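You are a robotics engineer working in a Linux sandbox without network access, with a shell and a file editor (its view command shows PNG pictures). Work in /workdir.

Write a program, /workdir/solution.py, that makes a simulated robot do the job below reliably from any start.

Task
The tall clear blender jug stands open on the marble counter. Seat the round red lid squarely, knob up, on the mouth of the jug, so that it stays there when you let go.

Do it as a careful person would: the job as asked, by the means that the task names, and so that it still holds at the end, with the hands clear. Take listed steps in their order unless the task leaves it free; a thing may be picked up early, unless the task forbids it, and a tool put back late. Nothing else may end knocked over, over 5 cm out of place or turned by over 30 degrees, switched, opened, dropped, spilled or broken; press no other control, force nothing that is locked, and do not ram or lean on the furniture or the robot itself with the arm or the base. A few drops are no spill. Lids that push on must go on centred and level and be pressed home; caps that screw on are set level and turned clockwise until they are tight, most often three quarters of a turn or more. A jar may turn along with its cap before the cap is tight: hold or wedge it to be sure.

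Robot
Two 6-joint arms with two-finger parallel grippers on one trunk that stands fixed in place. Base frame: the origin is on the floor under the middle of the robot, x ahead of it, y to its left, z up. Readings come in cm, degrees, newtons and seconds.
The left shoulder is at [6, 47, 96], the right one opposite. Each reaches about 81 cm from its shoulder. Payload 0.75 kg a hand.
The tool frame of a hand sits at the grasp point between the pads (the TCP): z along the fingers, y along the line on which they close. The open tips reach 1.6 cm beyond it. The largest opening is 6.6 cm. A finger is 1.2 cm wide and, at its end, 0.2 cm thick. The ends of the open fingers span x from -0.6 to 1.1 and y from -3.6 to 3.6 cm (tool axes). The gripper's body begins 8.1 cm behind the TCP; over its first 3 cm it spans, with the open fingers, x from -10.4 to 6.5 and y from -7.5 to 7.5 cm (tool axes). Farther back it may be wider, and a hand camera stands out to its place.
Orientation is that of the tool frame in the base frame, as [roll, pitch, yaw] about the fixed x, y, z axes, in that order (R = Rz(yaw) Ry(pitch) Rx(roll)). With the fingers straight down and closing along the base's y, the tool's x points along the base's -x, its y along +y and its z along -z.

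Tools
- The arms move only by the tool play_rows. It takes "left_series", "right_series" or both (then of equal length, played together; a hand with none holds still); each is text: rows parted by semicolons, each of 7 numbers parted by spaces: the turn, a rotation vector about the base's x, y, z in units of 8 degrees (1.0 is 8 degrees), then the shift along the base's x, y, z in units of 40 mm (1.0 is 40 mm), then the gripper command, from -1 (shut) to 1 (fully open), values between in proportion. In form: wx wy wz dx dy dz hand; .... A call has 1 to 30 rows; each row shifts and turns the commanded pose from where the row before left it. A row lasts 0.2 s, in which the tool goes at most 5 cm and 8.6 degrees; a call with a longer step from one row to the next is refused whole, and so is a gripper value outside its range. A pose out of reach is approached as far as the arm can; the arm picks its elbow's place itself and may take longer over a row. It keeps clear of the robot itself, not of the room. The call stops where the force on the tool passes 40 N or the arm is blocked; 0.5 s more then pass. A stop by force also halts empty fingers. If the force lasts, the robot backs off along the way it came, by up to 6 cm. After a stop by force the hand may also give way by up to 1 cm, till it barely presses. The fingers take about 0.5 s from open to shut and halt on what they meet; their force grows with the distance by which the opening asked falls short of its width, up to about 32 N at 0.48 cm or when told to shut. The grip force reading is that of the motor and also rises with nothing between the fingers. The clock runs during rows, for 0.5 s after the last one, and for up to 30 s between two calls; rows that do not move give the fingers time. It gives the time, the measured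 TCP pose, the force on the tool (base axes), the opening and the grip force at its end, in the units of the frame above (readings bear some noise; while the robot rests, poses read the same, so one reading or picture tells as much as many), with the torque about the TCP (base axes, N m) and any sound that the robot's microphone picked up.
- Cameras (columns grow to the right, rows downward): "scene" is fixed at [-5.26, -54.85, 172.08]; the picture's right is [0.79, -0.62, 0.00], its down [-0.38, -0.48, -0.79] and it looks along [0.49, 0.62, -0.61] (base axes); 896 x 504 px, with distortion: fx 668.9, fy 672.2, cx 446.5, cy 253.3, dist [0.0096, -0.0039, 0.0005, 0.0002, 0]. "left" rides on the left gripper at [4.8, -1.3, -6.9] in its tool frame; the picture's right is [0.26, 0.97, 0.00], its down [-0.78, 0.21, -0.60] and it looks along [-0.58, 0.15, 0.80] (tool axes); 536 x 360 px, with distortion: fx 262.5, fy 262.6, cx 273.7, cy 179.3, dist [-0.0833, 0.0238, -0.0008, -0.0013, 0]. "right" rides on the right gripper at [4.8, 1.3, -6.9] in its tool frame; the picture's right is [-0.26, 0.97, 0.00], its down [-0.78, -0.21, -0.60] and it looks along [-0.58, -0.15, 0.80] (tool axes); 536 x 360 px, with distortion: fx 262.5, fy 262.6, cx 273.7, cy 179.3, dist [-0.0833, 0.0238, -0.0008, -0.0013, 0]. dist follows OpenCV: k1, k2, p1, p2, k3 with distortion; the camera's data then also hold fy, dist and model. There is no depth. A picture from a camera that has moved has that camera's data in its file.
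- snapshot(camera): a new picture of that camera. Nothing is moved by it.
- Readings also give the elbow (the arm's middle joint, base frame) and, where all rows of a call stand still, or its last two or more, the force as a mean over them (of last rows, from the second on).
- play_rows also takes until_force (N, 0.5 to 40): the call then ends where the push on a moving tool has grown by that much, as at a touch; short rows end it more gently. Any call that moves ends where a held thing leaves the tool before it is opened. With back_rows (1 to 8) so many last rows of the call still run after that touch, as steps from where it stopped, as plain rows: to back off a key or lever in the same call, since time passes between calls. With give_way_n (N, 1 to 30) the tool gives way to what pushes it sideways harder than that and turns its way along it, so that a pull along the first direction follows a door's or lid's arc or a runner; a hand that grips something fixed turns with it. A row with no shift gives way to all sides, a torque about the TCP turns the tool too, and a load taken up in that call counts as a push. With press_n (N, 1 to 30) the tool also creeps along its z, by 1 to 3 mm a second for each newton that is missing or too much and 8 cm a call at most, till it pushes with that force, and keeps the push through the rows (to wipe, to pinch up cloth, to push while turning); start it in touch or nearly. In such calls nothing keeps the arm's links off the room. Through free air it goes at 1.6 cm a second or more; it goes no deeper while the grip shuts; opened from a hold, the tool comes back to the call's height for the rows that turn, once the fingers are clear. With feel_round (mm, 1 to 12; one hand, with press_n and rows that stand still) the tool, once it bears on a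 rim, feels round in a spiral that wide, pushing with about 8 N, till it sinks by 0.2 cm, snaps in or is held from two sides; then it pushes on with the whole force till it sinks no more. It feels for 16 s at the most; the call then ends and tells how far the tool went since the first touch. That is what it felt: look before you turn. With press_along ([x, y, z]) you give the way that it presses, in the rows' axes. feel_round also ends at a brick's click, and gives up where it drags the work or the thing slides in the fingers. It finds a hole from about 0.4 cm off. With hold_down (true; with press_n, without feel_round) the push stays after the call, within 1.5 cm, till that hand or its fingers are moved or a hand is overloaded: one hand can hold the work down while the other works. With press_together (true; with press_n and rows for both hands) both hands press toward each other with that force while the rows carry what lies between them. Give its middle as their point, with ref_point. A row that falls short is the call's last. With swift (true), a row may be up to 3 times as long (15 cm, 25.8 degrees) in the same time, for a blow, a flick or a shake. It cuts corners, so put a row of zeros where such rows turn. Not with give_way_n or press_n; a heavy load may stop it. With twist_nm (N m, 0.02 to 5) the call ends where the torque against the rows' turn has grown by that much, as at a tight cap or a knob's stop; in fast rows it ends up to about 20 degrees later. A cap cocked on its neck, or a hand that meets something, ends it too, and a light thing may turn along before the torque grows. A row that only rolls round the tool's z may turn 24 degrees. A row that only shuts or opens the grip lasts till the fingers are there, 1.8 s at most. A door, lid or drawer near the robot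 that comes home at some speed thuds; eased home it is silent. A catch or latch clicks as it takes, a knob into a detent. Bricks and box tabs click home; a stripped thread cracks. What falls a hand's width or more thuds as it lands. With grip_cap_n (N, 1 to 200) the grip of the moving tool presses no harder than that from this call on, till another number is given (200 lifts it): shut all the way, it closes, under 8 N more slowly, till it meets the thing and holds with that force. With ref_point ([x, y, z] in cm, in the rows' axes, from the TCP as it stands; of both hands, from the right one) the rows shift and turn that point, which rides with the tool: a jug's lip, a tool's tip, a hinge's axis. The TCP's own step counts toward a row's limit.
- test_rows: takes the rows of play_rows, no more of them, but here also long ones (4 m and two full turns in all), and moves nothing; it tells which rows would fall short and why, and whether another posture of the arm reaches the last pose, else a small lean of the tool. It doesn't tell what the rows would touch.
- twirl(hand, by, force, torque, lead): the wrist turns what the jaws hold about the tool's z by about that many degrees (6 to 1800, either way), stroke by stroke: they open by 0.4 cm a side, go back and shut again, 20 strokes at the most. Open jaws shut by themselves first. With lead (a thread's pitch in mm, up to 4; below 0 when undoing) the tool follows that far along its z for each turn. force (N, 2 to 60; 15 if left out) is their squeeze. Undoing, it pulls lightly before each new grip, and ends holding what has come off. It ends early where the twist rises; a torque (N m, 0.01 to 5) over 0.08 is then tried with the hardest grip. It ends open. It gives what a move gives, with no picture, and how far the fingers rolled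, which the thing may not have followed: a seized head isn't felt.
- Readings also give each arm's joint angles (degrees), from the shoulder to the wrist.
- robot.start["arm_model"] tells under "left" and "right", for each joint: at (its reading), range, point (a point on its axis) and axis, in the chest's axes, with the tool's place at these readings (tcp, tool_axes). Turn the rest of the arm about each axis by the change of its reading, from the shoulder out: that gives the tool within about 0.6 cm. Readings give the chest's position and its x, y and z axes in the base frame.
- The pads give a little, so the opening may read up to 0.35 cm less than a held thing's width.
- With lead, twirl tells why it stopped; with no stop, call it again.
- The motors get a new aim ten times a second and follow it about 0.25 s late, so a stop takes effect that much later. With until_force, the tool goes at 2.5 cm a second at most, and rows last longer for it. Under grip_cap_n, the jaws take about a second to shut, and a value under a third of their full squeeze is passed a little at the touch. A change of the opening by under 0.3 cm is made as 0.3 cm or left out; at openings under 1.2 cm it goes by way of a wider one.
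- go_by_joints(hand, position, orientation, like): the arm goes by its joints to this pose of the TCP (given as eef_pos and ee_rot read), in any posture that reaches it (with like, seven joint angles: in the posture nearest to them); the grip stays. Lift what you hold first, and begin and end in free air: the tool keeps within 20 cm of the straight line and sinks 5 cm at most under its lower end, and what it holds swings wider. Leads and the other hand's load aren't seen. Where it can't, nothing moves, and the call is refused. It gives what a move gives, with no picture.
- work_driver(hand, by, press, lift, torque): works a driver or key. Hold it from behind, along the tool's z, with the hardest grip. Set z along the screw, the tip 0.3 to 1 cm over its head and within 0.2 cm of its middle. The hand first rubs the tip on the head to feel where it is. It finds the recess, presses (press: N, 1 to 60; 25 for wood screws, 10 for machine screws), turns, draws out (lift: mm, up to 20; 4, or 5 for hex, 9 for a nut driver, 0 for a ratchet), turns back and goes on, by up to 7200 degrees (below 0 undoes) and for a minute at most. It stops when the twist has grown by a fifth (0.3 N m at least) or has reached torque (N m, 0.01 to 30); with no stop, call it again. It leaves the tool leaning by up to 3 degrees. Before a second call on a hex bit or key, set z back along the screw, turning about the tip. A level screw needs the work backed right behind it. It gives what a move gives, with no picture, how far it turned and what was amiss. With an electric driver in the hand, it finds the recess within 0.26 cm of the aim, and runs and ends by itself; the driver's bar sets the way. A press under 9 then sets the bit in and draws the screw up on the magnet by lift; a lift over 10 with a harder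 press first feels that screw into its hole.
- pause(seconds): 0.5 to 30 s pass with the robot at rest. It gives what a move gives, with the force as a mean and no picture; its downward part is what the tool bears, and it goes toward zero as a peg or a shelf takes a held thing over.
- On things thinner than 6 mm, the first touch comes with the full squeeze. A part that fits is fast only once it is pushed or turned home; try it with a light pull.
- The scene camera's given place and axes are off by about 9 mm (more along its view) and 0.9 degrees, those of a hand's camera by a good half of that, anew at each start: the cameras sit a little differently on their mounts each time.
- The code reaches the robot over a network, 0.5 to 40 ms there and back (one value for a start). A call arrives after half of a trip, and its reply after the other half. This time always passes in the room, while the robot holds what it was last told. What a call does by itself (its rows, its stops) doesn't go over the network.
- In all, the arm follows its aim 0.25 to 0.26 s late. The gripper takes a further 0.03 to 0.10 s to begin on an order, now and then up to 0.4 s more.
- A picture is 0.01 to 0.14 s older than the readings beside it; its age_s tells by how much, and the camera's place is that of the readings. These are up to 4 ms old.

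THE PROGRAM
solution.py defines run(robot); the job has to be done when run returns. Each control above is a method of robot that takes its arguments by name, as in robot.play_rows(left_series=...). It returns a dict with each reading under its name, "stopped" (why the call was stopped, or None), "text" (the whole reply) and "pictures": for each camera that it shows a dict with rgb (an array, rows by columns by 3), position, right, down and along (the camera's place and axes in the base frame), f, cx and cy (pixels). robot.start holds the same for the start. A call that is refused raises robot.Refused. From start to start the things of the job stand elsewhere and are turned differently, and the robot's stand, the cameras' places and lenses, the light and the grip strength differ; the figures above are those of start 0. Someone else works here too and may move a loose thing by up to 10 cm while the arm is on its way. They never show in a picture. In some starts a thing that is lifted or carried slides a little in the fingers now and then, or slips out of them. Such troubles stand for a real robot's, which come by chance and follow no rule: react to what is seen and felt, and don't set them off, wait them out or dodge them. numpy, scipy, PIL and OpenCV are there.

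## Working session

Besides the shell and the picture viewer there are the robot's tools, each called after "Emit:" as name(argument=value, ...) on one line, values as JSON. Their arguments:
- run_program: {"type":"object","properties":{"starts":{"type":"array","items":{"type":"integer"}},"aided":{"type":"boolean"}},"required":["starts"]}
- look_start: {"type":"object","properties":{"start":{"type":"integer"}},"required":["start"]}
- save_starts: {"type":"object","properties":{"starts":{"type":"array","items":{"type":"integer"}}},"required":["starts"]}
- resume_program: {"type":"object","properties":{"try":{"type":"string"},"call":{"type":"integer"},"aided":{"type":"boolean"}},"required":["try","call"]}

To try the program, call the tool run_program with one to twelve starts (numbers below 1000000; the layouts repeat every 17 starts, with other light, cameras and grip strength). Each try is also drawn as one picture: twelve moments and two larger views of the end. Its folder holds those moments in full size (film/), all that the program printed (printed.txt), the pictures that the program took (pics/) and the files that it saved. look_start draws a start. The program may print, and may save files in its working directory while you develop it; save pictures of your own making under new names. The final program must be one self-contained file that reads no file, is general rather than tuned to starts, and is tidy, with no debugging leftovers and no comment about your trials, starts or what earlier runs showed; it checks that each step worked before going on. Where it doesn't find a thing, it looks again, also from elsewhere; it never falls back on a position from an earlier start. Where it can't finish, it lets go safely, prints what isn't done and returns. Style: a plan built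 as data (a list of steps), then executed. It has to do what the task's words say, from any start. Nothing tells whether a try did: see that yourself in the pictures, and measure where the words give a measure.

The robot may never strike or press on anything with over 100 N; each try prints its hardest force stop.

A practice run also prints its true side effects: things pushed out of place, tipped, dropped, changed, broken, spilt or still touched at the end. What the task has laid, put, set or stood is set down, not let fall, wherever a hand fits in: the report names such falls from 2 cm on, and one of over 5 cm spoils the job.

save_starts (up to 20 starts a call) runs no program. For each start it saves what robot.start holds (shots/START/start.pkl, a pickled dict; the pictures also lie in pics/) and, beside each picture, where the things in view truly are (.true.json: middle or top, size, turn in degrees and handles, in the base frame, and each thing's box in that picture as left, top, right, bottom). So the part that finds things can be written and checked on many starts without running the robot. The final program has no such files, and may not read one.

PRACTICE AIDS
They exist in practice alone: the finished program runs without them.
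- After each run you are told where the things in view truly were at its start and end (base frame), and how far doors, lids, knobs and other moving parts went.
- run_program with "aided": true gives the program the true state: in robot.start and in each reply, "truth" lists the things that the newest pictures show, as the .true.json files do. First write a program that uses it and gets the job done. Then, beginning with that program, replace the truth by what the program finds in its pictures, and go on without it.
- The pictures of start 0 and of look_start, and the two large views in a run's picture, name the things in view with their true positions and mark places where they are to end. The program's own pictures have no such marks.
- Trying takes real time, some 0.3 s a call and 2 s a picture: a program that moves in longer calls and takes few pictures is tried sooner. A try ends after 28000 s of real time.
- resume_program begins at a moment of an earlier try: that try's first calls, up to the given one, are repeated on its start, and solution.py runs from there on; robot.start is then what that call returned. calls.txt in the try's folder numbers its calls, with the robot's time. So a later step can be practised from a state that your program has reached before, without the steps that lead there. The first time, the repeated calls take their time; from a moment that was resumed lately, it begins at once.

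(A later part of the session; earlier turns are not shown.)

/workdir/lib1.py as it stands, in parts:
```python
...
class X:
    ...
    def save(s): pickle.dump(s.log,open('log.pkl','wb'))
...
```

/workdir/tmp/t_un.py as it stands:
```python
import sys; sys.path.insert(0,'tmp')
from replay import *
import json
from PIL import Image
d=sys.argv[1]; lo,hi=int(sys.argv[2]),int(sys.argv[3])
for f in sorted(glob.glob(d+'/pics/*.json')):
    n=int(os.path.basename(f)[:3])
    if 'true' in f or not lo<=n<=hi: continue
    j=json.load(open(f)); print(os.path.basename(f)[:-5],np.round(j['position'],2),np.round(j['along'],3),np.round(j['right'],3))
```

Emit:
run_program(starts=[300,301,302,303,304,305,306,307,308,309,310,311])

```text
start 300: the program ran to its end; ended at 143 s after 146 calls; force stops 1, the hardest at 40 N; side effects: none; picture: runs/031_start300/film.png
truly, at the start (base frame, cm): blender lid middle [48.9, -16.4, 92.0], turned -93.0 degrees; blender jug middle [43.1, 6.4, 100.3], turned 97.0 degrees; wine bottle cap middle [45.5, -44.5, 121.1], turned -90.0 degrees; wine bottle middle [45.5, -44.5, 106.3], turned -90.0 degrees; wine cooler middle [45.5, -44.5, 99.5], turned -90.0 degrees; kitchen roll middle [45.0, -32.0, 102.7], turned -90.0 degrees; kitchen roll stand middle [45.0, -32.0, 106.7], turned -90.0 degrees; pale green towel middle [45.3, 46.5, 90.7], its own corners [[36.8, 68.2, 90.7], [36.8, 24.8, 90.7], [53.8, 24.9, 90.7], [53.7, 68.1, 90.7]], 100% lying open; white tray middle [45.3, 47.5, 91.3], turned -90.0 degrees; air fryer timer middle [59.7, -44.5, 114.0], turned to 0.0 degrees (shut 0.0, open 240.0); mini oven door middle [58.3, 46.2, 106.1], turned to 0.0 degrees (shut 0.0, open 80.0); air fryer heat dial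 middle [59.7, -34.5, 114.0], turned to 0.0 degrees (shut 0.0, open 270.0); sandwich press switch middle [61.0, 35.0, 119.1], turned to -0.0 degrees (shut 0.0, open 20.0); mini oven heat dial middle [57.2, 25.7, 111.0], turned to 0.0 degrees (shut 0.0, open 250.0); mini oven mode dial middle [57.2, 25.7, 104.0], turned to 0.0 degrees (shut 0.0, open 120.0); mini oven timer middle [57.2, 25.7, 97.0], turned to 0.0 degrees (shut 0.0, open 240.0)
truly, at the end (base frame, cm): blender lid middle [45.0, 6.5, 112.5], turned -39.0 degrees; blender jug middle [43.1, 6.3, 100.3], turned 97.0 degrees; kitchen roll middle [45.0, -32.0, 102.7], turned -90.0 degrees; kitchen roll stand middle [45.0, -32.0, 106.7], turned -90.0 degrees; wine bottle cap middle [45.5, -44.5, 121.1], turned -90.0 degrees; wine bottle middle [45.5, -44.5, 106.3], turned -90.0 degrees; wine cooler middle [45.5, -44.5, 99.5], turned -90.0 degrees; pale green towel middle [45.3, 46.5, 90.7], its own corners [[36.8, 68.2, 90.7], [36.8, 24.8, 90.7], [53.8, 24.9, 90.7], [53.7, 68.1, 90.7]], 100% lying open; white tray middle [45.3, 47.5, 91.3], turned -90.0 degrees
truly, parts that move: air fryer timer turns from 0 (shut) to 240 (open) degrees: 0 at the start, 0 to 0 on the way, 0 at the end; mini oven door turns from 0 (shut) to 80 (open) degrees: 0 at the start, 0 to 0 on the way, 0 at the end; air fryer heat dial turns from 0 (shut) to 270 (open) degrees: 0 at the start, 0 to 0 on the way, 0 at the end; sandwich press switch turns from 0 (shut) to 20 (open) degrees: -0 at the start, -0 to -0 on the way, -0 at the end; mini oven heat dial turns from 0 (shut) to 250 (open) degrees: 0 at the start, 0 to 0 on the way, 0 at the end; mini oven mode dial turns from 0 (shut) to 120 (open) degrees: 0 at the start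, 0 to 0 on the way, 0 at the end; mini oven timer turns from 0 (shut) to 240 (open) degrees: 0 at the start, 0 to 0 on the way, 0 at the end; sandwich press lid turns from 0 (shut) to 48 (open) degrees: -0 at the start, -0 to -0 on the way, -0 at the end
The lid is pressed home on the jug.

start 301: the program ran to its end; ended at 365 s after 331 calls; force stops 1, the hardest at 40 N; side effects: none; picture: runs/031_start301/film.png
truly, at the start (base frame, cm): blender lid middle [42.3, -17.0, 92.0], turned 179.0 degrees; blender jug middle [41.6, 7.3, 100.3], turned -179.0 degrees; wine bottle middle [45.5, -49.5, 106.3], turned -90.0 degrees; kitchen roll middle [45.0, -37.0, 102.7], turned -90.0 degrees; wine cooler middle [45.5, -49.5, 99.5], turned -90.0 degrees; kitchen roll stand middle [45.0, -37.0, 106.7], turned -90.0 degrees; air fryer timer middle [59.7, -49.5, 114.0], turned to 0.0 degrees (shut 0.0, open 240.0); pale green towel middle [45.3, 41.5, 90.7], its own corners [[36.8, 63.2, 90.7], [36.8, 19.8, 90.7], [53.8, 19.9, 90.7], [53.7, 63.1, 90.7]], 100% lying open; white tray middle [45.3, 42.5, 91.3], turned -90.0 degrees; mini oven door middle [58.3, 41.2, 106.1], turned to 0.0 degrees (shut 0.0, open 80.0); air fryer heat dial middle [59.7, -39.5, 114.0], turned to 0.0 degrees (shut 0.0, open 270.0); sandwich press switch middle [61.0, 30.0, 119.1], turned to -0.0 degrees (shut 0.0, open 20.0); microwave start key middle [57.6, -24.8, 106.5], slid to -0.0 (shut 0.0, open 0.3); microwave stop key middle [57.6, -24.8, 102.5], slid to -0.0 (shut 0.0, open 0.3); mini oven heat dial middle [57.2, 20.7, 111.0], turned to 0.0 degrees (shut 0.0, open 250.0); water box middle [45.0, 80.5, 104.5], turned -90.0 degrees
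truly, at the end (base frame, cm): blender lid middle [41.6, 9.1, 112.5], turned -129.0 degrees; blender jug middle [41.7, 7.1, 100.3], turned -179.0 degrees; kitchen roll middle [45.0, -37.0, 102.7], turned -90.0 degrees; kitchen roll stand middle [45.0, -37.0, 106.7], turned -90.0 degrees; wine bottle cap middle [45.5, -49.5, 121.1], turned -90.0 degrees; wine bottle middle [45.5, -49.5, 106.3], turned -90.0 degrees; wine cooler middle [45.5, -49.5, 99.5], turned -90.0 degrees; pale green towel middle [45.3, 41.5, 90.7], its own corners [[36.8, 63.2, 90.7], [36.8, 19.8, 90.7], [53.8, 19.9, 90.7], [53.7, 63.1, 90.7]], 100% lying open; white tray middle [45.3, 42.5, 91.3], turned -90.0 degrees
truly, parts that move: air fryer timer turns from 0 (shut) to 240 (open) degrees: 0 at the start, 0 to 0 on the way, 0 at the end; mini oven door turns from 0 (shut) to 80 (open) degrees: 0 at the start, 0 to 0 on the way, 0 at the end; air fryer heat dial turns from 0 (shut) to 270 (open) degrees: 0 at the start, 0 to 0 on the way, 0 at the end; sandwich press switch turns from 0 (shut) to 20 (open) degrees: -0 at the start, -0 to -0 on the way, -0 at the end; microwave start key slides from 0 (shut) to 3 (open) mm: -0 at the start, -0 to -0 on the way, -0 at the end; microwave stop key slides from 0 (shut) to 3 (open) mm: -0 at the start, -0 to -0 on the way, -0 at the end; mini oven heat dial turns from 0 (shut) to 250 (open) degrees: 0 at the start, 0 to 0 on the way, 0 at the end; mini oven mode dial turns from 0 (shut) to 120 (open) degrees: 0 at the start, 0 to 0 on the way, 0 at the end
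Could not take the lid: the lid has moved.
Could not raise the lid: the right arm stopped in row 4 (right hand): the held thing left the tool; the commanded pose is now the measured one.
Could not take the lid: the right arm stopped in row 3 (right hand): the held thing left the tool; the commanded pose is now the measured one.
Could not bring the lid over the jug: the right arm stopped in row 3 (right hand): the held thing left the tool; the commanded pose is now the measured one.
Could not watch the jug's mouth: the jug is not where it was.
The lid is pressed home on the jug.

start 302: the program ran to its end; ended at 154 s after 156 calls; force stops 1, the hardest at 40 N; side effects: none; picture: runs/031_start302/film.png
truly, at the start (base frame, cm): blender lid middle [43.4, -14.6, 92.0], turned 175.0 degrees; blender jug middle [44.0, 5.2, 100.3], turned 166.0 degrees; wine bottle cap middle [45.5, -49.5, 121.1], turned -90.0 degrees; wine bottle middle [45.5, -49.5, 106.3], turned -90.0 degrees; kitchen roll middle [45.0, -37.0, 102.7], turned -90.0 degrees; wine cooler middle [45.5, -49.5, 99.5], turned -90.0 degrees; kitchen roll stand middle [45.0, -37.0, 106.7], turned -90.0 degrees; pale green towel middle [45.3, 41.5, 90.7], its own corners [[36.8, 63.2, 90.7], [36.8, 19.8, 90.7], [53.8, 19.9, 90.7], [53.7, 63.1, 90.7]], 100% lying open; air fryer timer middle [59.7, -49.5, 114.0], turned to 0.0 degrees (shut 0.0, open 240.0); white tray middle [45.3, 42.5, 91.3], turned -90.0 degrees; mini oven door middle [58.3, 41.2, 106.1], turned to 0.0 degrees (shut 0.0, open 80.0); air fryer heat dial middle [59.7, -39.5, 114.0], turned to 0.0 degrees (shut 0.0, open 270.0); sandwich press switch middle [61.0, 30.0, 119.1], turned to -0.0 degrees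 (shut 0.0, open 20.0); microwave start key middle [57.6, -24.8, 106.5], slid to -0.0 (shut 0.0, open 0.3); microwave stop key middle [57.6, -24.8, 102.5], slid to -0.0 (shut 0.0, open 0.3); mini oven heat dial middle [57.2, 20.7, 111.0], turned to 0.0 degrees (shut 0.0, open 250.0)
truly, at the end (base frame, cm): blender lid middle [44.3, 7.2, 112.5], turned -133.0 degrees; blender jug middle [43.8, 5.3, 100.3], turned 165.0 degrees; kitchen roll middle [45.0, -37.0, 102.7], turned -90.0 degrees; kitchen roll stand middle [45.0, -37.0, 106.7], turned -90.0 degrees; wine bottle cap middle [45.5, -49.5, 121.1], turned -90.0 degrees; wine bottle middle [45.5, -49.5, 106.3], turned -90.0 degrees; wine cooler middle [45.5, -49.5, 99.5], turned -90.0 degrees; pale green towel middle [45.3, 41.5, 90.7], its own corners [[36.8, 63.2, 90.7], [36.8, 19.8, 90.7], [53.8, 19.9, 90.7], [53.7, 63.1, 90.7]], 100% lying open; white tray middle [45.3, 42.5, 91.3], turned -90.0 degrees
truly, parts that move: air fryer timer turns from 0 (shut) to 240 (open) degrees: 0 at the start, 0 to 0 on the way, 0 at the end; mini oven door turns from 0 (shut) to 80 (open) degrees: 0 at the start, 0 to 0 on the way, 0 at the end; air fryer heat dial turns from 0 (shut) to 270 (open) degrees: 0 at the start, 0 to 0 on the way, 0 at the end; sandwich press switch turns from 0 (shut) to 20 (open) degrees: -0 at the start, -0 to -0 on the way, -0 at the end; microwave start key slides from 0 (shut) to 3 (open) mm: -0 at the start, -0 to -0 on the way, -0 at the end; microwave stop key slides from 0 (shut) to 3 (open) mm: -0 at the start, -0 to -0 on the way, -0 at the end; mini oven heat dial turns from 0 (shut) to 250 (open) degrees: 0 at the start, 0 to 0 on the way, 0 at the end; mini oven mode dial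 turns from 0 (shut) to 120 (open) degrees: 0 at the start, 0 to 0 on the way, 0 at the end
The lid is pressed home on the jug.

start 303: the program ran to its end; ended at 99 s after 90 calls; force stops 0; side effects: none; picture: runs/031_start303/film.png
truly, at the start (base frame, cm): blender lid middle [43.1, -7.5, 92.0], turned -95.0 degrees; blender jug middle [47.8, 11.2, 100.3], turned 167.0 degrees; wine bottle cap middle [45.5, -39.5, 121.1], turned -90.0 degrees; wine bottle middle [45.5, -39.5, 106.3], turned -90.0 degrees; wine cooler middle [45.5, -39.5, 99.5], turned -90.0 degrees; kitchen roll middle [45.0, -27.0, 102.7], turned -90.0 degrees; pale green towel middle [45.3, 51.5, 90.7], its own corners [[36.8, 73.2, 90.7], [36.8, 29.8, 90.7], [53.8, 29.9, 90.7], [53.7, 73.1, 90.7]], 100% lying open; white tray middle [45.3, 52.5, 91.3], turned -90.0 degrees; mini oven door middle [58.3, 51.2, 106.1], turned to 0.0 degrees (shut 0.0, open 80.0); air fryer timer middle [59.7, -39.5, 114.0], turned to 0.0 degrees (shut 0.0, open 240.0); kitchen roll stand middle [45.0, -27.0, 106.7], turned -90.0 degrees; air fryer heat dial middle [59.7, -29.5, 114.0], turned to 0.0 degrees (shut 0.0, open 270.0); sandwich press lid middle [70.0, 47.5, 124.1], turned to -0.0 degrees (shut 0.0, open 48.0); wooden board middle [71.5, 47.5, 116.6], turned -90.0 degrees; sandwich press middle [70.5, 47.5, 119.7], turned -90.0 degrees; air fryer basket middle [66.4, -34.5, 97.8], slid to 0.0 (shut 0.0, open 19.0)
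truly, at the end (base frame, cm): blender lid middle [48.1, 13.0, 112.5], turned -124.0 degrees; blender jug middle [47.7, 11.1, 100.3], turned 167.0 degrees; kitchen roll middle [45.0, -27.0, 102.7], turned -90.0 degrees; wine bottle cap middle [45.5, -39.5, 121.1], turned -90.0 degrees; wine bottle middle [45.5, -39.5, 106.3], turned -90.0 degrees; kitchen roll stand middle [45.0, -27.0, 106.7], turned -90.0 degrees; wine cooler middle [45.5, -39.5, 99.5], turned -90.0 degrees
truly, parts that move: mini oven door turns from 0 (shut) to 80 (open) degrees: 0 at the start, 0 to 0 on the way, 0 at the end; air fryer timer turns from 0 (shut) to 240 (open) degrees: 0 at the start, 0 to 0 on the way, 0 at the end; air fryer heat dial turns from 0 (shut) to 270 (open) degrees: 0 at the start, 0 to 0 on the way, 0 at the end; sandwich press lid turns from 0 (shut) to 48 (open) degrees: -0 at the start, -0 to -0 on the way, -0 at the end; air fryer basket slides from 0 (shut) to 190 (open) mm: 0 at the start, 0 to 0 on the way, 0 at the end; microwave start key slides from 0 (shut) to 3 (open) mm: -0 at the start, -0 to -0 on the way, -0 at the end; microwave stop key slides from 0 (shut) to 3 (open) mm: -0 at the start, -0 to -0 on the way, -0 at the end; microwave time dial turns from 0 (shut) to 300 (open) degrees: 0 at the start, 0 to 0 on the way, 0 at the end
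The lid is pressed home on the jug.

start 304: the program ran to its end; ended at 173 s after 175 calls; force stops 0; side effects: none; picture: runs/031_start304/film.png
truly, at the start (base frame, cm): blender lid middle [47.7, -9.7, 92.0], turned 80.0 degrees; blender jug middle [45.6, 7.1, 100.3], turned 96.0 degrees; wine bottle cap middle [45.5, -44.5, 121.1], turned -90.0 degrees; wine bottle middle [45.5, -44.5, 106.3], turned -90.0 degrees; wine cooler middle [45.5, -44.5, 99.5], turned -90.0 degrees; kitchen roll middle [45.0, -32.0, 102.7], turned -90.0 degrees; kitchen roll stand middle [45.0, -32.0, 106.7], turned -90.0 degrees; pale green towel middle [45.3, 46.5, 90.7], its own corners [[36.8, 68.2, 90.7], [36.8, 24.8, 90.7], [53.8, 24.9, 90.7], [53.7, 68.1, 90.7]], 100% lying open; white tray middle [45.3, 47.5, 91.3], turned -90.0 degrees; air fryer timer middle [59.7, -44.5, 114.0], turned to 0.0 degrees (shut 0.0, open 240.0); mini oven door middle [58.3, 46.2, 106.1], turned to 0.0 degrees (shut 0.0, open 80.0); air fryer heat dial middle [59.7, -34.5, 114.0], turned to 0.0 degrees (shut 0.0, open 270.0); sandwich press switch middle [61.0, 35.0, 119.1], turned to -0.0 degrees (shut 0.0, open 20.0); mini oven heat dial middle [57.2, 25.7, 111.0], turned to 0.0 degrees (shut 0.0, open 250.0); mini oven mode dial middle [57.2, 25.7, 104.0], turned to 0.0 degrees (shut 0.0, open 120.0); mini oven timer middle [57.2, 25.7, 97.0], turned to 0.0 degrees (shut 0.0, open 240.0)
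truly, at the end (base frame, cm): blender lid middle [47.5, 7.3, 112.5], turned 73.0 degrees; blender jug middle [45.6, 7.1, 100.3], turned 96.0 degrees; kitchen roll middle [45.0, -32.0, 102.7], turned -90.0 degrees; kitchen roll stand middle [45.0, -32.0, 106.7], turned -90.0 degrees; wine bottle cap middle [45.5, -44.5, 121.1], turned -90.0 degrees; wine bottle middle [45.5, -44.5, 106.3], turned -90.0 degrees; wine cooler middle [45.5, -44.5, 99.5], turned -90.0 degrees
truly, parts that move: air fryer timer turns from 0 (shut) to 240 (open) degrees: 0 at the start, 0 to 0 on the way, 0 at the end; mini oven door turns from 0 (shut) to 80 (open) degrees: 0 at the start, 0 to 0 on the way, 0 at the end; air fryer heat dial turns from 0 (shut) to 270 (open) degrees: 0 at the start, 0 to 0 on the way, 0 at the end; sandwich press switch turns from 0 (shut) to 20 (open) degrees: -0 at the start, -0 to -0 on the way, -0 at the end; mini oven heat dial turns from 0 (shut) to 250 (open) degrees: 0 at the start, 0 to 0 on the way, 0 at the end; mini oven mode dial turns from 0 (shut) to 120 (open) degrees: 0 at the start, 0 to 0 on the way, 0 at the end; mini oven timer turns from 0 (shut) to 240 (open) degrees: 0 at the start, 0 to 0 on the way, 0 at the end; sandwich press lid turns from 0 (shut) to 48 (open) degrees: -0 at the start, -0 to -0 on the way, -0 at the end
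The lid is pressed home on the jug.

start 305: the program ran to its end; ended at 106 s after 101 calls; force stops 0; side effects: none; picture: runs/031_start305/film.png
truly, at the start (base frame, cm): blender lid middle [44.2, -10.6, 92.0], turned 178.0 degrees; blender jug middle [45.5, 9.2, 100.3], turned -16.0 degrees; wine bottle cap middle [45.5, -44.5, 121.1], turned -90.0 degrees; wine bottle middle [45.5, -44.5, 106.3], turned -90.0 degrees; wine cooler middle [45.5, -44.5, 99.5], turned -90.0 degrees; kitchen roll middle [45.0, -32.0, 102.7], turned -90.0 degrees; kitchen roll stand middle [45.0, -32.0, 106.7], turned -90.0 degrees; pale green towel middle [45.3, 46.5, 90.7], its own corners [[36.8, 68.2, 90.7], [36.8, 24.8, 90.7], [53.8, 24.9, 90.7], [53.7, 68.1, 90.7]], 100% lying open; white tray middle [45.3, 47.5, 91.3], turned -90.0 degrees; air fryer timer middle [59.7, -44.5, 114.0], turned to 0.0 degrees (shut 0.0, open 240.0); mini oven door middle [58.3, 46.2, 106.1], turned to 0.0 degrees (shut 0.0, open 80.0); air fryer heat dial middle [59.7, -34.5, 114.0], turned to 0.0 degrees (shut 0.0, open 270.0); sandwich press switch middle [61.0, 35.0, 119.1], turned to -0.0 degrees (shut 0.0, open 20.0); mini oven heat dial middle [57.2, 25.7, 111.0], turned to 0.0 degrees (shut 0.0, open 250.0); mini oven mode dial middle [57.2, 25.7, 104.0], turned to 0.0 degrees (shut 0.0, open 120.0); mini oven timer middle [57.2, 25.7, 97.0], turned to 0.0 degrees (shut 0.0, open 240.0)
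truly, at the end (base frame, cm): blender lid middle [45.0, 7.2, 112.5], turned -130.0 degrees; blender jug middle [45.6, 9.1, 100.3], turned -17.0 degrees; kitchen roll middle [45.0, -32.0, 102.7], turned -90.0 degrees; kitchen roll stand middle [45.0, -32.0, 106.7], turned -90.0 degrees; wine bottle cap middle [45.5, -44.5, 121.1], turned -90.0 degrees; wine bottle middle [45.5, -44.5, 106.3], turned -90.0 degrees; wine cooler middle [45.5, -44.5, 99.5], turned -90.0 degrees; pale green towel middle [45.3, 46.5, 90.7], its own corners [[36.8, 68.2, 90.7], [36.8, 24.8, 90.7], [53.8, 24.9, 90.7], [53.7, 68.1, 90.7]], 100% lying open
truly, parts that move: air fryer timer turns from 0 (shut) to 240 (open) degrees: 0 at the start, 0 to 0 on the way, 0 at the end; mini oven door turns from 0 (shut) to 80 (open) degrees: 0 at the start, 0 to 0 on the way, 0 at the end; air fryer heat dial turns from 0 (shut) to 270 (open) degrees: 0 at the start, 0 to 0 on the way, 0 at the end; sandwich press switch turns from 0 (shut) to 20 (open) degrees: -0 at the start, -0 to -0 on the way, -0 at the end; mini oven heat dial turns from 0 (shut) to 250 (open) degrees: 0 at the start, 0 to 0 on the way, 0 at the end; mini oven mode dial turns from 0 (shut) to 120 (open) degrees: 0 at the start, 0 to 0 on the way, 0 at the end; mini oven timer turns from 0 (shut) to 240 (open) degrees: 0 at the start, 0 to 0 on the way, 0 at the end; sandwich press lid turns from 0 (shut) to 48 (open) degrees: -0 at the start, -0 to -0 on the way, -0 at the end
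The lid is pressed home on the jug.

start 306: the program ran to its end; ended at 163 s after 138 calls; force stops 0; side effects: none; picture: runs/031_start306/film.png
truly, at the start (base frame, cm): blender lid middle [51.0, -15.4, 92.0], turned 15.0 degrees; blender jug middle [48.8, 10.1, 100.3], turned -175.0 degrees; wine bottle cap middle [50.5, -44.5, 121.1], turned -90.0 degrees; wine bottle middle [50.5, -44.5, 106.3], turned -90.0 degrees; wine cooler middle [50.5, -44.5, 99.5], turned -90.0 degrees; kitchen roll middle [50.0, -32.0, 102.7], turned -90.0 degrees; kitchen roll stand middle [50.0, -32.0, 106.7], turned -90.0 degrees; pale green towel middle [50.3, 46.5, 90.7], its own corners [[41.8, 68.2, 90.7], [41.8, 24.8, 90.7], [58.8, 24.9, 90.7], [58.7, 68.1, 90.7]], 100% lying open; white tray middle [50.3, 47.5, 91.3], turned -90.0 degrees; air fryer timer middle [64.7, -44.5, 114.0], turned to 0.0 degrees (shut 0.0, open 240.0); mini oven door middle [63.3, 46.2, 106.1], turned to 0.0 degrees (shut 0.0, open 80.0); air fryer heat dial middle [64.7, -34.5, 114.0], turned to 0.0 degrees (shut 0.0, open 270.0); sandwich press switch middle [66.0, 35.0, 119.1], turned to -0.0 degrees (shut 0.0, open 20.0); mini oven heat dial middle [62.2, 25.7, 111.0], turned to 0.0 degrees (shut 0.0, open 250.0); mini oven mode dial middle [62.2, 25.7, 104.0], turned to 0.0 degrees (shut 0.0, open 120.0); mini oven timer middle [62.2, 25.7, 97.0], turned to 0.0 degrees (shut 0.0, open 240.0)
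truly, at the end (base frame, cm): blender lid middle [48.7, 12.0, 112.5], turned -10.0 degrees; blender jug middle [48.8, 10.1, 100.3], turned -174.0 degrees; kitchen roll middle [50.0, -32.0, 102.7], turned -90.0 degrees; kitchen roll stand middle [50.0, -32.0, 106.7], turned -90.0 degrees; wine bottle cap middle [50.5, -44.5, 121.1], turned -90.0 degrees; wine bottle middle [50.5, -44.5, 106.3], turned -90.0 degrees
truly, parts that move: air fryer timer turns from 0 (shut) to 240 (open) degrees: 0 at the start, 0 to 0 on the way, 0 at the end; mini oven door turns from 0 (shut) to 80 (open) degrees: 0 at the start, 0 to 0 on the way, 0 at the end; air fryer heat dial turns from 0 (shut) to 270 (open) degrees: 0 at the start, 0 to 0 on the way, 0 at the end; sandwich press switch turns from 0 (shut) to 20 (open) degrees: -0 at the start, -0 to -0 on the way, -0 at the end; mini oven heat dial turns from 0 (shut) to 250 (open) degrees: 0 at the start, 0 to 0 on the way, 0 at the end; mini oven mode dial turns from 0 (shut) to 120 (open) degrees: 0 at the start, 0 to 0 on the way, 0 at the end; mini oven timer turns from 0 (shut) to 240 (open) degrees: 0 at the start, 0 to 0 on the way, 0 at the end; water box tap button slides from 0 (shut) to 4 (open) mm: -0 at the start, -0 to -0 on the way, -0 at the end
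Could not pick up the lid: the lid has moved.
The lid is pressed home on the jug.

start 307: the program ran to its end; ended at 106 s after 95 calls; force stops 0; side effects: none; picture: runs/031_start307/film.png
truly, at the start (base frame, cm): blender lid middle [50.2, -14.4, 92.0], turned 86.0 degrees; blender jug middle [47.8, 4.6, 100.3], turned 87.0 degrees; wine bottle cap middle [50.5, -49.5, 121.1], turned -90.0 degrees; wine bottle middle [50.5, -49.5, 106.3], turned -90.0 degrees; kitchen roll middle [50.0, -37.0, 102.7], turned -90.0 degrees; wine cooler middle [50.5, -49.5, 99.5], turned -90.0 degrees; kitchen roll stand middle [50.0, -37.0, 106.7], turned -90.0 degrees; pale green towel middle [50.3, 41.5, 90.7], its own corners [[41.8, 63.2, 90.7], [41.8, 19.8, 90.7], [58.8, 19.9, 90.7], [58.7, 63.1, 90.7]], 100% lying open; white tray middle [50.3, 42.5, 91.3], turned -90.0 degrees; air fryer timer middle [64.7, -49.5, 114.0], turned to 0.0 degrees (shut 0.0, open 240.0); mini oven door middle [63.3, 41.2, 106.1], turned to 0.0 degrees (shut 0.0, open 80.0); air fryer heat dial middle [64.7, -39.5, 114.0], turned to 0.0 degrees (shut 0.0, open 270.0); sandwich press switch middle [66.0, 30.0, 119.1], turned to -0.0 degrees (shut 0.0, open 20.0); microwave start key middle [62.6, -24.8, 106.5], slid to -0.0 (shut 0.0, open 0.3); water box tap button middle [40.4, 80.5, 95.7], slid to -0.0 (shut 0.0, open 0.4); microwave stop key middle [62.6, -24.8, 102.5], slid to -0.0 (shut 0.0, open 0.3)
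truly, at the end (base frame, cm): blender lid middle [49.7, 4.5, 112.5], turned 132.0 degrees; blender jug middle [47.8, 4.6, 100.3], turned 87.0 degrees; kitchen roll middle [50.0, -37.0, 102.7], turned -90.0 degrees
truly, parts that move: air fryer timer turns from 0 (shut) to 240 (open) degrees: 0 at the start, 0 to 0 on the way, 0 at the end; mini oven door turns from 0 (shut) to 80 (open) degrees: 0 at the start, 0 to 0 on the way, 0 at the end; air fryer heat dial turns from 0 (shut) to 270 (open) degrees: 0 at the start, 0 to 0 on the way, 0 at the end; sandwich press switch turns from 0 (shut) to 20 (open) degrees: -0 at the start, -0 to -0 on the way, -0 at the end; microwave start key slides from 0 (shut) to 3 (open) mm: -0 at the start, -0 to -0 on the way, -0 at the end; water box tap button slides from 0 (shut) to 4 (open) mm: -0 at the start, -0 to -0 on the way, -0 at the end; microwave stop key slides from 0 (shut) to 3 (open) mm: -0 at the start, -0 to -0 on the way, -0 at the end; mini oven heat dial turns from 0 (shut) to 250 (open) degrees: 0 at the start, 0 to 0 on the way, 0 at the end
The lid is pressed home on the jug.

start 308: the program ran to its end; ended at 92 s after 81 calls; force stops 0; side effects: none; picture: runs/031_start308/film.png
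truly, at the start (base frame, cm): blender lid middle [47.0, -8.0, 92.0], turned -102.0 degrees; blender jug middle [47.4, 11.6, 100.3], turned -180.0 degrees; wine bottle middle [45.5, -44.5, 106.3], turned -90.0 degrees; wine cooler middle [45.5, -44.5, 99.5], turned -90.0 degrees; kitchen roll middle [45.0, -32.0, 102.7], turned -90.0 degrees; kitchen roll stand middle [45.0, -32.0, 106.7], turned -90.0 degrees; pale green towel middle [45.3, 46.5, 90.7], its own corners [[36.8, 68.2, 90.7], [36.8, 24.8, 90.7], [53.8, 24.9, 90.7], [53.7, 68.1, 90.7]], 100% lying open; white tray middle [45.3, 47.5, 91.3], turned -90.0 degrees; air fryer timer middle [59.7, -44.5, 114.0], turned to 0.0 degrees (shut 0.0, open 240.0); mini oven door middle [58.3, 46.2, 106.1], turned to 0.0 degrees (shut 0.0, open 80.0); air fryer heat dial middle [59.7, -34.5, 114.0], turned to 0.0 degrees (shut 0.0, open 270.0); sandwich press switch middle [61.0, 35.0, 119.1], turned to -0.0 degrees (shut 0.0, open 20.0); mini oven heat dial middle [57.2, 25.7, 111.0], turned to 0.0 degrees (shut 0.0, open 250.0); mini oven mode dial middle [57.2, 25.7, 104.0], turned to 0.0 degrees (shut 0.0, open 120.0); mini oven timer middle [57.2, 25.7, 97.0], turned to 0.0 degrees (shut 0.0, open 240.0); microwave start key middle [57.6, -19.8, 106.5], slid to -0.0 (shut 0.0, open 0.3)
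truly, at the end (base frame, cm): blender lid middle [47.4, 13.5, 112.5], turned -124.0 degrees; blender jug middle [47.5, 11.6, 100.3], turned -179.0 degrees; kitchen roll middle [45.0, -32.0, 102.7], turned -90.0 degrees; kitchen roll stand middle [45.0, -32.0, 106.7], turned -90.0 degrees; wine bottle cap middle [45.5, -44.5, 121.1], turned -90.0 degrees; wine bottle middle [45.5, -44.5, 106.3], turned -90.0 degrees; wine cooler middle [45.5, -44.5, 99.5], turned -90.0 degrees
truly, parts that move: air fryer timer turns from 0 (shut) to 240 (open) degrees: 0 at the start, 0 to 0 on the way, 0 at the end; mini oven door turns from 0 (shut) to 80 (open) degrees: 0 at the start, 0 to 0 on the way, 0 at the end; air fryer heat dial turns from 0 (shut) to 270 (open) degrees: 0 at the start, 0 to 0 on the way, 0 at the end; sandwich press switch turns from 0 (shut) to 20 (open) degrees: -0 at the start, -0 to -0 on the way, -0 at the end; mini oven heat dial turns from 0 (shut) to 250 (open) degrees: 0 at the start, 0 to 0 on the way, 0 at the end; mini oven mode dial turns from 0 (shut) to 120 (open) degrees: 0 at the start, 0 to 0 on the way, 0 at the end; mini oven timer turns from 0 (shut) to 240 (open) degrees: 0 at the start, 0 to 0 on the way, 0 at the end; microwave start key slides from 0 (shut) to 3 (open) mm: -0 at the start, -0 to -0 on the way, -0 at the end
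The lid is pressed home on the jug.

start 309: the program ran to its end; ended at 98 s after 91 calls; force stops 0; side effects: none; picture: runs/031_start309/film.png
truly, at the start (base frame, cm): blender lid middle [49.5, -14.4, 92.0], turned -151.0 degrees; blender jug middle [52.9, 3.0, 100.3], turned -90.0 degrees; wine bottle cap middle [50.5, -49.5, 121.1], turned -90.0 degrees; wine bottle middle [50.5, -49.5, 106.3], turned -90.0 degrees; kitchen roll middle [50.0, -37.0, 102.7], turned -90.0 degrees; wine cooler middle [50.5, -49.5, 99.5], turned -90.0 degrees; kitchen roll stand middle [50.0, -37.0, 106.7], turned -90.0 degrees; pale green towel middle [50.3, 41.5, 90.7], its own corners [[41.8, 63.2, 90.7], [41.8, 19.8, 90.7], [58.8, 19.9, 90.7], [58.7, 63.1, 90.7]], 100% lying open; white tray middle [50.3, 42.5, 91.3], turned -90.0 degrees; air fryer timer middle [64.7, -49.5, 114.0], turned to 0.0 degrees (shut 0.0, open 240.0); mini oven door middle [63.3, 41.2, 106.1], turned to 0.0 degrees (shut 0.0, open 80.0); air fryer heat dial middle [64.7, -39.5, 114.0], turned to 0.0 degrees (shut 0.0, open 270.0); sandwich press switch middle [66.0, 30.0, 119.1], turned to -0.0 degrees (shut 0.0, open 20.0); water box tap button middle [40.4, 80.5, 95.7], slid to -0.0 (shut 0.0, open 0.4); microwave start key middle [62.6, -24.8, 106.5], slid to -0.0 (shut 0.0, open 0.3); water box middle [50.0, 80.5, 104.5], turned -90.0 degrees
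truly, at the end (base frame, cm): blender lid middle [51.1, 3.0, 112.5], turned -107.0 degrees; blender jug middle [53.1, 3.0, 100.3], turned -89.0 degrees; kitchen roll middle [50.0, -37.0, 102.7], turned -90.0 degrees; kitchen roll stand middle [50.0, -37.0, 106.7], turned -90.0 degrees
truly, parts that move: air fryer timer turns from 0 (shut) to 240 (open) degrees: 0 at the start, 0 to 0 on the way, 0 at the end; mini oven door turns from 0 (shut) to 80 (open) degrees: 0 at the start, 0 to 0 on the way, 0 at the end; air fryer heat dial turns from 0 (shut) to 270 (open) degrees: 0 at the start, 0 to 0 on the way, 0 at the end; sandwich press switch turns from 0 (shut) to 20 (open) degrees: -0 at the start, -0 to -0 on the way, -0 at the end; water box tap button slides from 0 (shut) to 4 (open) mm: -0 at the start, -0 to -0 on the way, -0 at the end; microwave start key slides from 0 (shut) to 3 (open) mm: -0 at the start, -0 to -0 on the way, -0 at the end; mini oven heat dial turns from 0 (shut) to 250 (open) degrees: 0 at the start, 0 to 0 on the way, 0 at the end; mini oven mode dial turns from 0 (shut) to 120 (open) degrees: 0 at the start, 0 to 0 on the way, 0 at the end
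The lid is pressed home on the jug.

start 310: the program ran to its end; ended at 127 s after 114 calls; force stops 0; side effects: none; picture: runs/031_start310/film.png
truly, at the start (base frame, cm): blender lid middle [44.3, -14.0, 92.0], turned -11.0 degrees; blender jug middle [44.9, 2.9, 100.3], turned 89.0 degrees; wine bottle cap middle [45.5, -44.5, 121.1], turned -90.0 degrees; wine bottle middle [45.5, -44.5, 106.3], turned -90.0 degrees; wine cooler middle [45.5, -44.5, 99.5], turned -90.0 degrees; kitchen roll middle [45.0, -32.0, 102.7], turned -90.0 degrees; kitchen roll stand middle [45.0, -32.0, 106.7], turned -90.0 degrees; pale green towel middle [45.3, 46.5, 90.7], its own corners [[36.8, 68.2, 90.7], [36.8, 24.8, 90.7], [53.8, 24.9, 90.7], [53.7, 68.1, 90.7]], 100% lying open; white tray middle [45.3, 47.5, 91.3], turned -90.0 degrees; air fryer timer middle [59.7, -44.5, 114.0], turned to 0.0 degrees (shut 0.0, open 240.0); mini oven door middle [58.3, 46.2, 106.1], turned to 0.0 degrees (shut 0.0, open 80.0); air fryer heat dial middle [59.7, -34.5, 114.0], turned to 0.0 degrees (shut 0.0, open 270.0); sandwich press switch middle [61.0, 35.0, 119.1], turned to -0.0 degrees (shut 0.0, open 20.0); mini oven heat dial middle [57.2, 25.7, 111.0], turned to 0.0 degrees (shut 0.0, open 250.0); mini oven mode dial middle [57.2, 25.7, 104.0], turned to 0.0 degrees (shut 0.0, open 120.0); mini oven timer middle [57.2, 25.7, 97.0], turned to 0.0 degrees (shut 0.0, open 240.0)
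truly, at the end (base frame, cm): blender lid middle [46.7, 2.8, 112.5], turned 40.0 degrees; blender jug middle [44.8, 2.9, 100.3], turned 89.0 degrees; kitchen roll middle [45.0, -32.0, 102.7], turned -90.0 degrees; kitchen roll stand middle [45.0, -32.0, 106.7], turned -90.0 degrees; wine bottle cap middle [45.5, -44.5, 121.1], turned -90.0 degrees; wine bottle middle [45.5, -44.5, 106.3], turned -90.0 degrees; wine cooler middle [45.5, -44.5, 99.5], turned -90.0 degrees
truly, parts that move: air fryer timer turns from 0 (shut) to 240 (open) degrees: 0 at the start, 0 to 0 on the way, 0 at the end; mini oven door turns from 0 (shut) to 80 (open) degrees: 0 at the start, 0 to 0 on the way, 0 at the end; air fryer heat dial turns from 0 (shut) to 270 (open) degrees: 0 at the start, 0 to 0 on the way, 0 at the end; sandwich press switch turns from 0 (shut) to 20 (open) degrees: -0 at the start, -0 to -0 on the way, -0 at the end; mini oven heat dial turns from 0 (shut) to 250 (open) degrees: 0 at the start, 0 to 0 on the way, 0 at the end; mini oven mode dial turns from 0 (shut) to 120 (open) degrees: 0 at the start, 0 to 0 on the way, 0 at the end; mini oven timer turns from 0 (shut) to 240 (open) degrees: 0 at the start, 0 to 0 on the way, 0 at the end; sandwich press lid turns from 0 (shut) to 48 (open) degrees: -0 at the start, -0 to -0 on the way, -0 at the end
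Could not take the lid: the lid has moved.
The lid is pressed home on the jug.

start 311: the program ran to its end; ended at 99 s after 86 calls; force stops 0; side effects: none; picture: runs/031_start311/film.png
truly, at the start (base frame, cm): blender lid middle [45.3, -10.9, 92.0], turned -8.0 degrees; blender jug middle [46.3, 8.5, 100.3], turned 108.0 degrees; wine bottle middle [45.5, -44.5, 106.3], turned -90.0 degrees; wine cooler middle [45.5, -44.5, 99.5], turned -90.0 degrees; kitchen roll middle [45.0, -32.0, 102.7], turned -90.0 degrees; kitchen roll stand middle [45.0, -32.0, 106.7], turned -90.0 degrees; pale green towel middle [45.3, 46.5, 90.7], its own corners [[36.8, 68.2, 90.7], [36.8, 24.8, 90.7], [53.8, 24.9, 90.7], [53.7, 68.1, 90.7]], 100% lying open; white tray middle [45.3, 47.5, 91.3], turned -90.0 degrees; air fryer timer middle [59.7, -44.5, 114.0], turned to 0.0 degrees (shut 0.0, open 240.0); mini oven door middle [58.3, 46.2, 106.1], turned to 0.0 degrees (shut 0.0, open 80.0); air fryer heat dial middle [59.7, -34.5, 114.0], turned to 0.0 degrees (shut 0.0, open 270.0); sandwich press switch middle [61.0, 35.0, 119.1], turned to -0.0 degrees (shut 0.0, open 20.0); mini oven heat dial middle [57.2, 25.7, 111.0], turned to 0.0 degrees (shut 0.0, open 250.0); mini oven mode dial middle [57.2, 25.7, 104.0], turned to 0.0 degrees (shut 0.0, open 120.0); mini oven timer middle [57.2, 25.7, 97.0], turned to 0.0 degrees (shut 0.0, open 240.0); microwave start key middle [57.6, -19.8, 106.5], slid to -0.0 (shut 0.0, open 0.3)
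truly, at the end (base frame, cm): blender lid middle [48.2, 9.1, 112.5], turned -18.0 degrees; blender jug middle [46.3, 8.5, 100.3], turned 108.0 degrees; kitchen roll middle [45.0, -32.0, 102.7], turned -90.0 degrees; kitchen roll stand middle [45.0, -32.0, 106.7], turned -90.0 degrees; wine bottle cap middle [45.5, -44.5, 121.1], turned -90.0 degrees; wine bottle middle [45.5, -44.5, 106.3], turned -90.0 degrees; wine cooler middle [45.5, -44.5, 99.5], turned -90.0 degrees
truly, parts that move: air fryer timer turns from 0 (shut) to 240 (open) degrees: 0 at the start, 0 to 0 on the way, 0 at the end; mini oven door turns from 0 (shut) to 80 (open) degrees: 0 at the start, 0 to 0 on the way, 0 at the end; air fryer heat dial turns from 0 (shut) to 270 (open) degrees: 0 at the start, 0 to 0 on the way, 0 at the end; sandwich press switch turns from 0 (shut) to 20 (open) degrees: -0 at the start, -0 to -0 on the way, -0 at the end; mini oven heat dial turns from 0 (shut) to 250 (open) degrees: 0 at the start, 0 to 0 on the way, 0 at the end; mini oven mode dial turns from 0 (shut) to 120 (open) degrees: 0 at the start, 0 to 0 on the way, 0 at the end; mini oven timer turns from 0 (shut) to 240 (open) degrees: 0 at the start, 0 to 0 on the way, 0 at the end; microwave start key slides from 0 (shut) to 3 (open) mm: -0 at the start, -0 to -0 on the way, -0 at the end
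The lid is pressed home on the jug.
```

View /workdir/runs/031_start301/film.png

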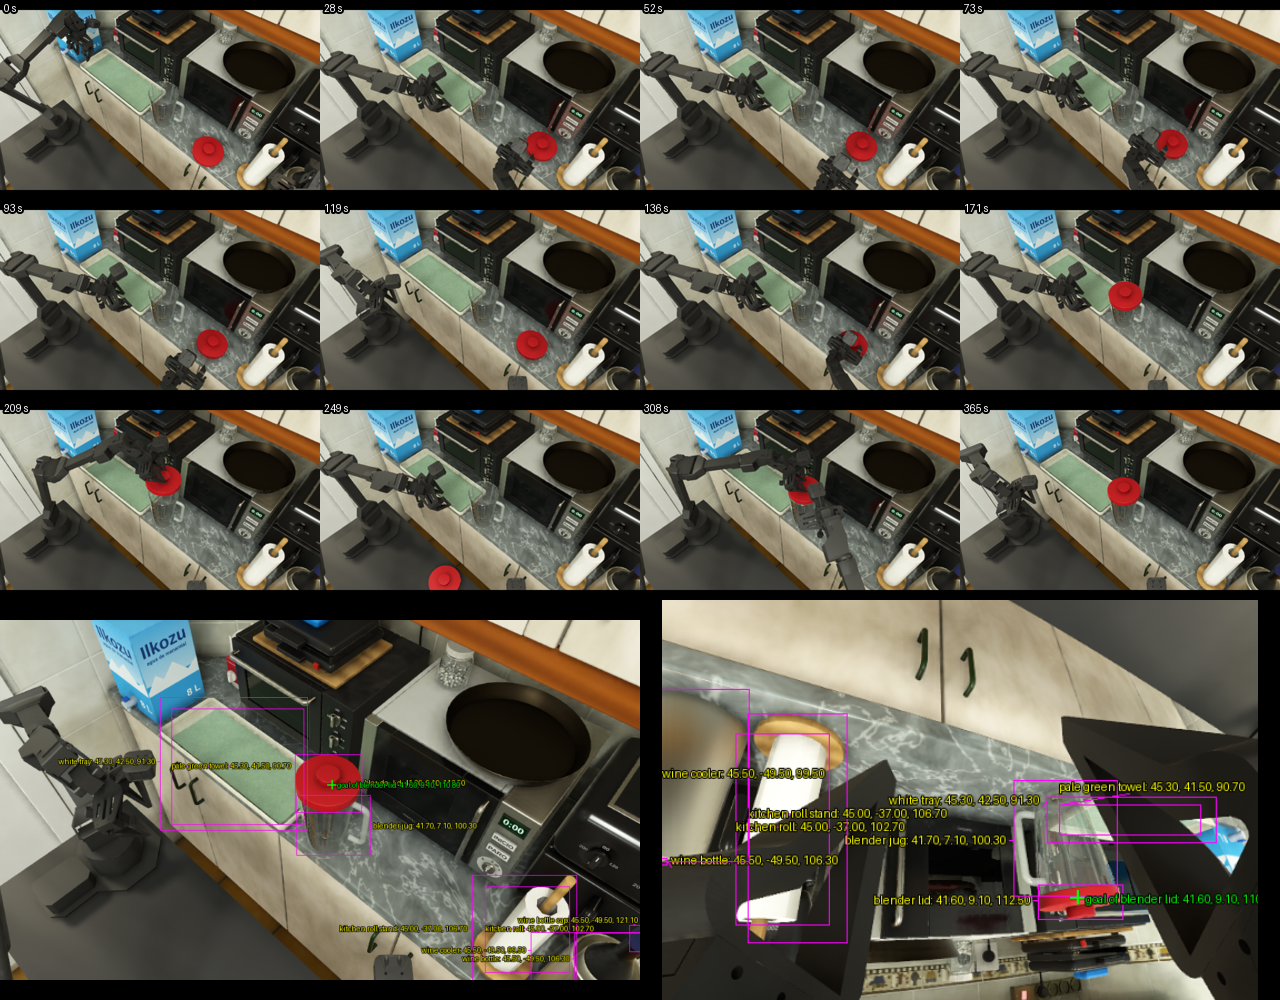

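```bash
cd /workdir && python3 - <<'EOF'
import numpy as np
D={300:(45.0,6.5,43.1,6.3,97),301:(41.6,9.1,41.7,7.1,-179),302:(44.3,7.2,43.8,5.3,165),303:(48.1,13.0,47.7,11.1,167),304:(47.5,7.3,45.6,7.1,96),305:(45.0,7.2,45.6,9.1,-17),306:(48.7,12.0,48.8,10.1,-174),307:(49.7,4.5,47.8,4.6,87),308:(47.4,13.5,47.5,11.6,-179),309:(51.1,3.0,53.1,3.0,-89),310:(46.7,2.8,44.8,2.9,89),311:(48.2,9.1,46.3,8.5,108)}
for k,(a,b,c,d,y) in D.items():
    y=np.radians(y); print(k,round(float(np.linalg.norm(np.array([a,b])-(np.array([c,d])-1.95*np.array([-np.sin(y),np.cos(y)])))),2),end='; ')
EOF
echo; ls runs/031_start301/pics | grep png | tr '\n' ' '
```

```text
300 0.05; 301 0.08; 302 0.02; 303 0.04; 304 0.04; 305 0.05; 306 0.11; 307 0.05; 308 0.08; 309 0.06; 310 0.08; 311 0.05; 
000_left.png 000_right.png 000_scene.png 003_right.png 008_left.png 012_left.png 015_right.png 017_right.png 019_right.png 034_scene.png 036_left.png 039_right.png 041_right.png 043_right.png 051_right.png 057_right.png 059_right.png 061_right.png 077_scene.png 080_left.png 083_right.png 085_right.png 087_right.png 089_right.png 094_right.png 096_right.png 112_scene.png 114_left.png 117_right.png 119_right.png 121_right.png 123_right.png 129_right.png 131_right.png 133_right.png 135_right.png 137_right.png 140_right.png 142_right.png 144_right.png 150_right.png 153_right.png 155_right.png 169_scene.png 171_left.png 173_left.png 175_left.png 178_left.png 186_left.png 188_left.png 190_left.png 192_left.png 194_right.png 197_right.png 207_left.png 209_left.png 211_left.png 220_left.png 224_scene.png 226_right.png 229_left.png 234_left.png 236_left.png 238_left.png 241_left.png 244_left.png 250_left.png 252_left.png 254_left.png 256_left.png 258_left.png 260_left.png 266_left.png 269_left.png 271_left.png 273_left.png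 275_right.png 276_right.png 279_right.png 286_right.png 289_right.png 321_right.png 322_left.png 324_left.png 325_right.png 326_right.png 332_right.png 334_right.png 336_right.png 365_right.png 
```

```bash
cd /workdir && cat tmp/replay.py | head -40; python3 - <<'EOF'
from PIL import Image
d='/workdir/runs/031_start301/pics/'
ims=[Image.open(d+n) for n in ('194_right.png','197_right.png','275_right.png','276_right.png')]
W=Image.new('RGB',(1072,720))
for i,m in enumerate(ims): W.paste(m,(536*(i%2),360*(i//2)))
W.save('/workdir/tmp/m301.png')
EOF
python3 tmp/t_un.py runs/031_start301 186 200;  python3 tmp/t_un.py runs/031_start301 271 280
```

```text
import sys,pickle,re,glob,os,numpy as np,importlib.util,types
def load_mod():
    m=types.ModuleType('m'); exec(''.join(open(f).read() for f in sorted(glob.glob('src/*.py'))),m.__dict__); return m
M=load_mod()
from scipy.spatial.transform import Rotation
class FA(M.Arm):
    def __init__(s,name,read): s.name=name; s.readings=read; s.side=1 if name=='left' else -1; s.grip=-1
def run_log(d):
    L=pickle.load(open(d+'/log.pkl','rb')); off={}
    for l in open(d+'/trace.txt'):
        m=re.match(r'(\w+) offset \[(.*)\]',l)
        if m: off[m.group(1)]=np.array(m.group(2).split(),float)
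    return L,off
def look(e,off):
    a=FA(e['cam'],e['read']); v=M.View(e['pic']); v.origin=v.origin+a.axes@off[a.name]; M.mask_fingers(v,a.tcp,a.axes,a.opening); return v,a
def tjug(t):
    j=t['blender jug']; y=np.radians(j['yaw']); return np.array([*(np.array(j['centre'][:2])-1.95*np.array([-np.sin(y),np.cos(y)])),110.5])
186_left [ 33.78  12.25 116.35] [ 0.746 -0.645 -0.167] [ 0.629  0.765 -0.143]
188_left [ 33.8   12.33 116.4 ] [ 0.748 -0.641 -0.17 ] [ 0.624  0.767 -0.146]
190_left [ 33.73  12.69 121.07] [ 0.747 -0.639 -0.184] [ 0.625  0.769 -0.134]
192_left [ 33.52  12.94 121.28] [ 0.72  -0.665 -0.201] [ 0.653  0.746 -0.129]
194_right [ 24.89 -11.98 119.76] [ 0.645  0.729 -0.228] [-0.709  0.682  0.176]
197_right [ 27.15  -8.36 120.02] [ 0.643  0.737 -0.208] [-0.718  0.674  0.174]
271_left [ 33.89  14.89 116.63] [ 0.754 -0.628 -0.191] [ 0.608  0.778 -0.159]
273_left [ 33.45  15.5  122.56] [ 0.767 -0.613 -0.19 ] [ 0.59   0.79  -0.164]
275_right [ 26.17  -9.98 119.63] [ 0.64   0.734 -0.226] [-0.715  0.677  0.174]
276_right [ 26.33  -9.86 119.74] [ 0.64   0.735 -0.222] [-0.716  0.676  0.176]
279_right [ 26.35  -9.85 119.76] [ 0.64   0.735 -0.221] [-0.716  0.676  0.176]
```

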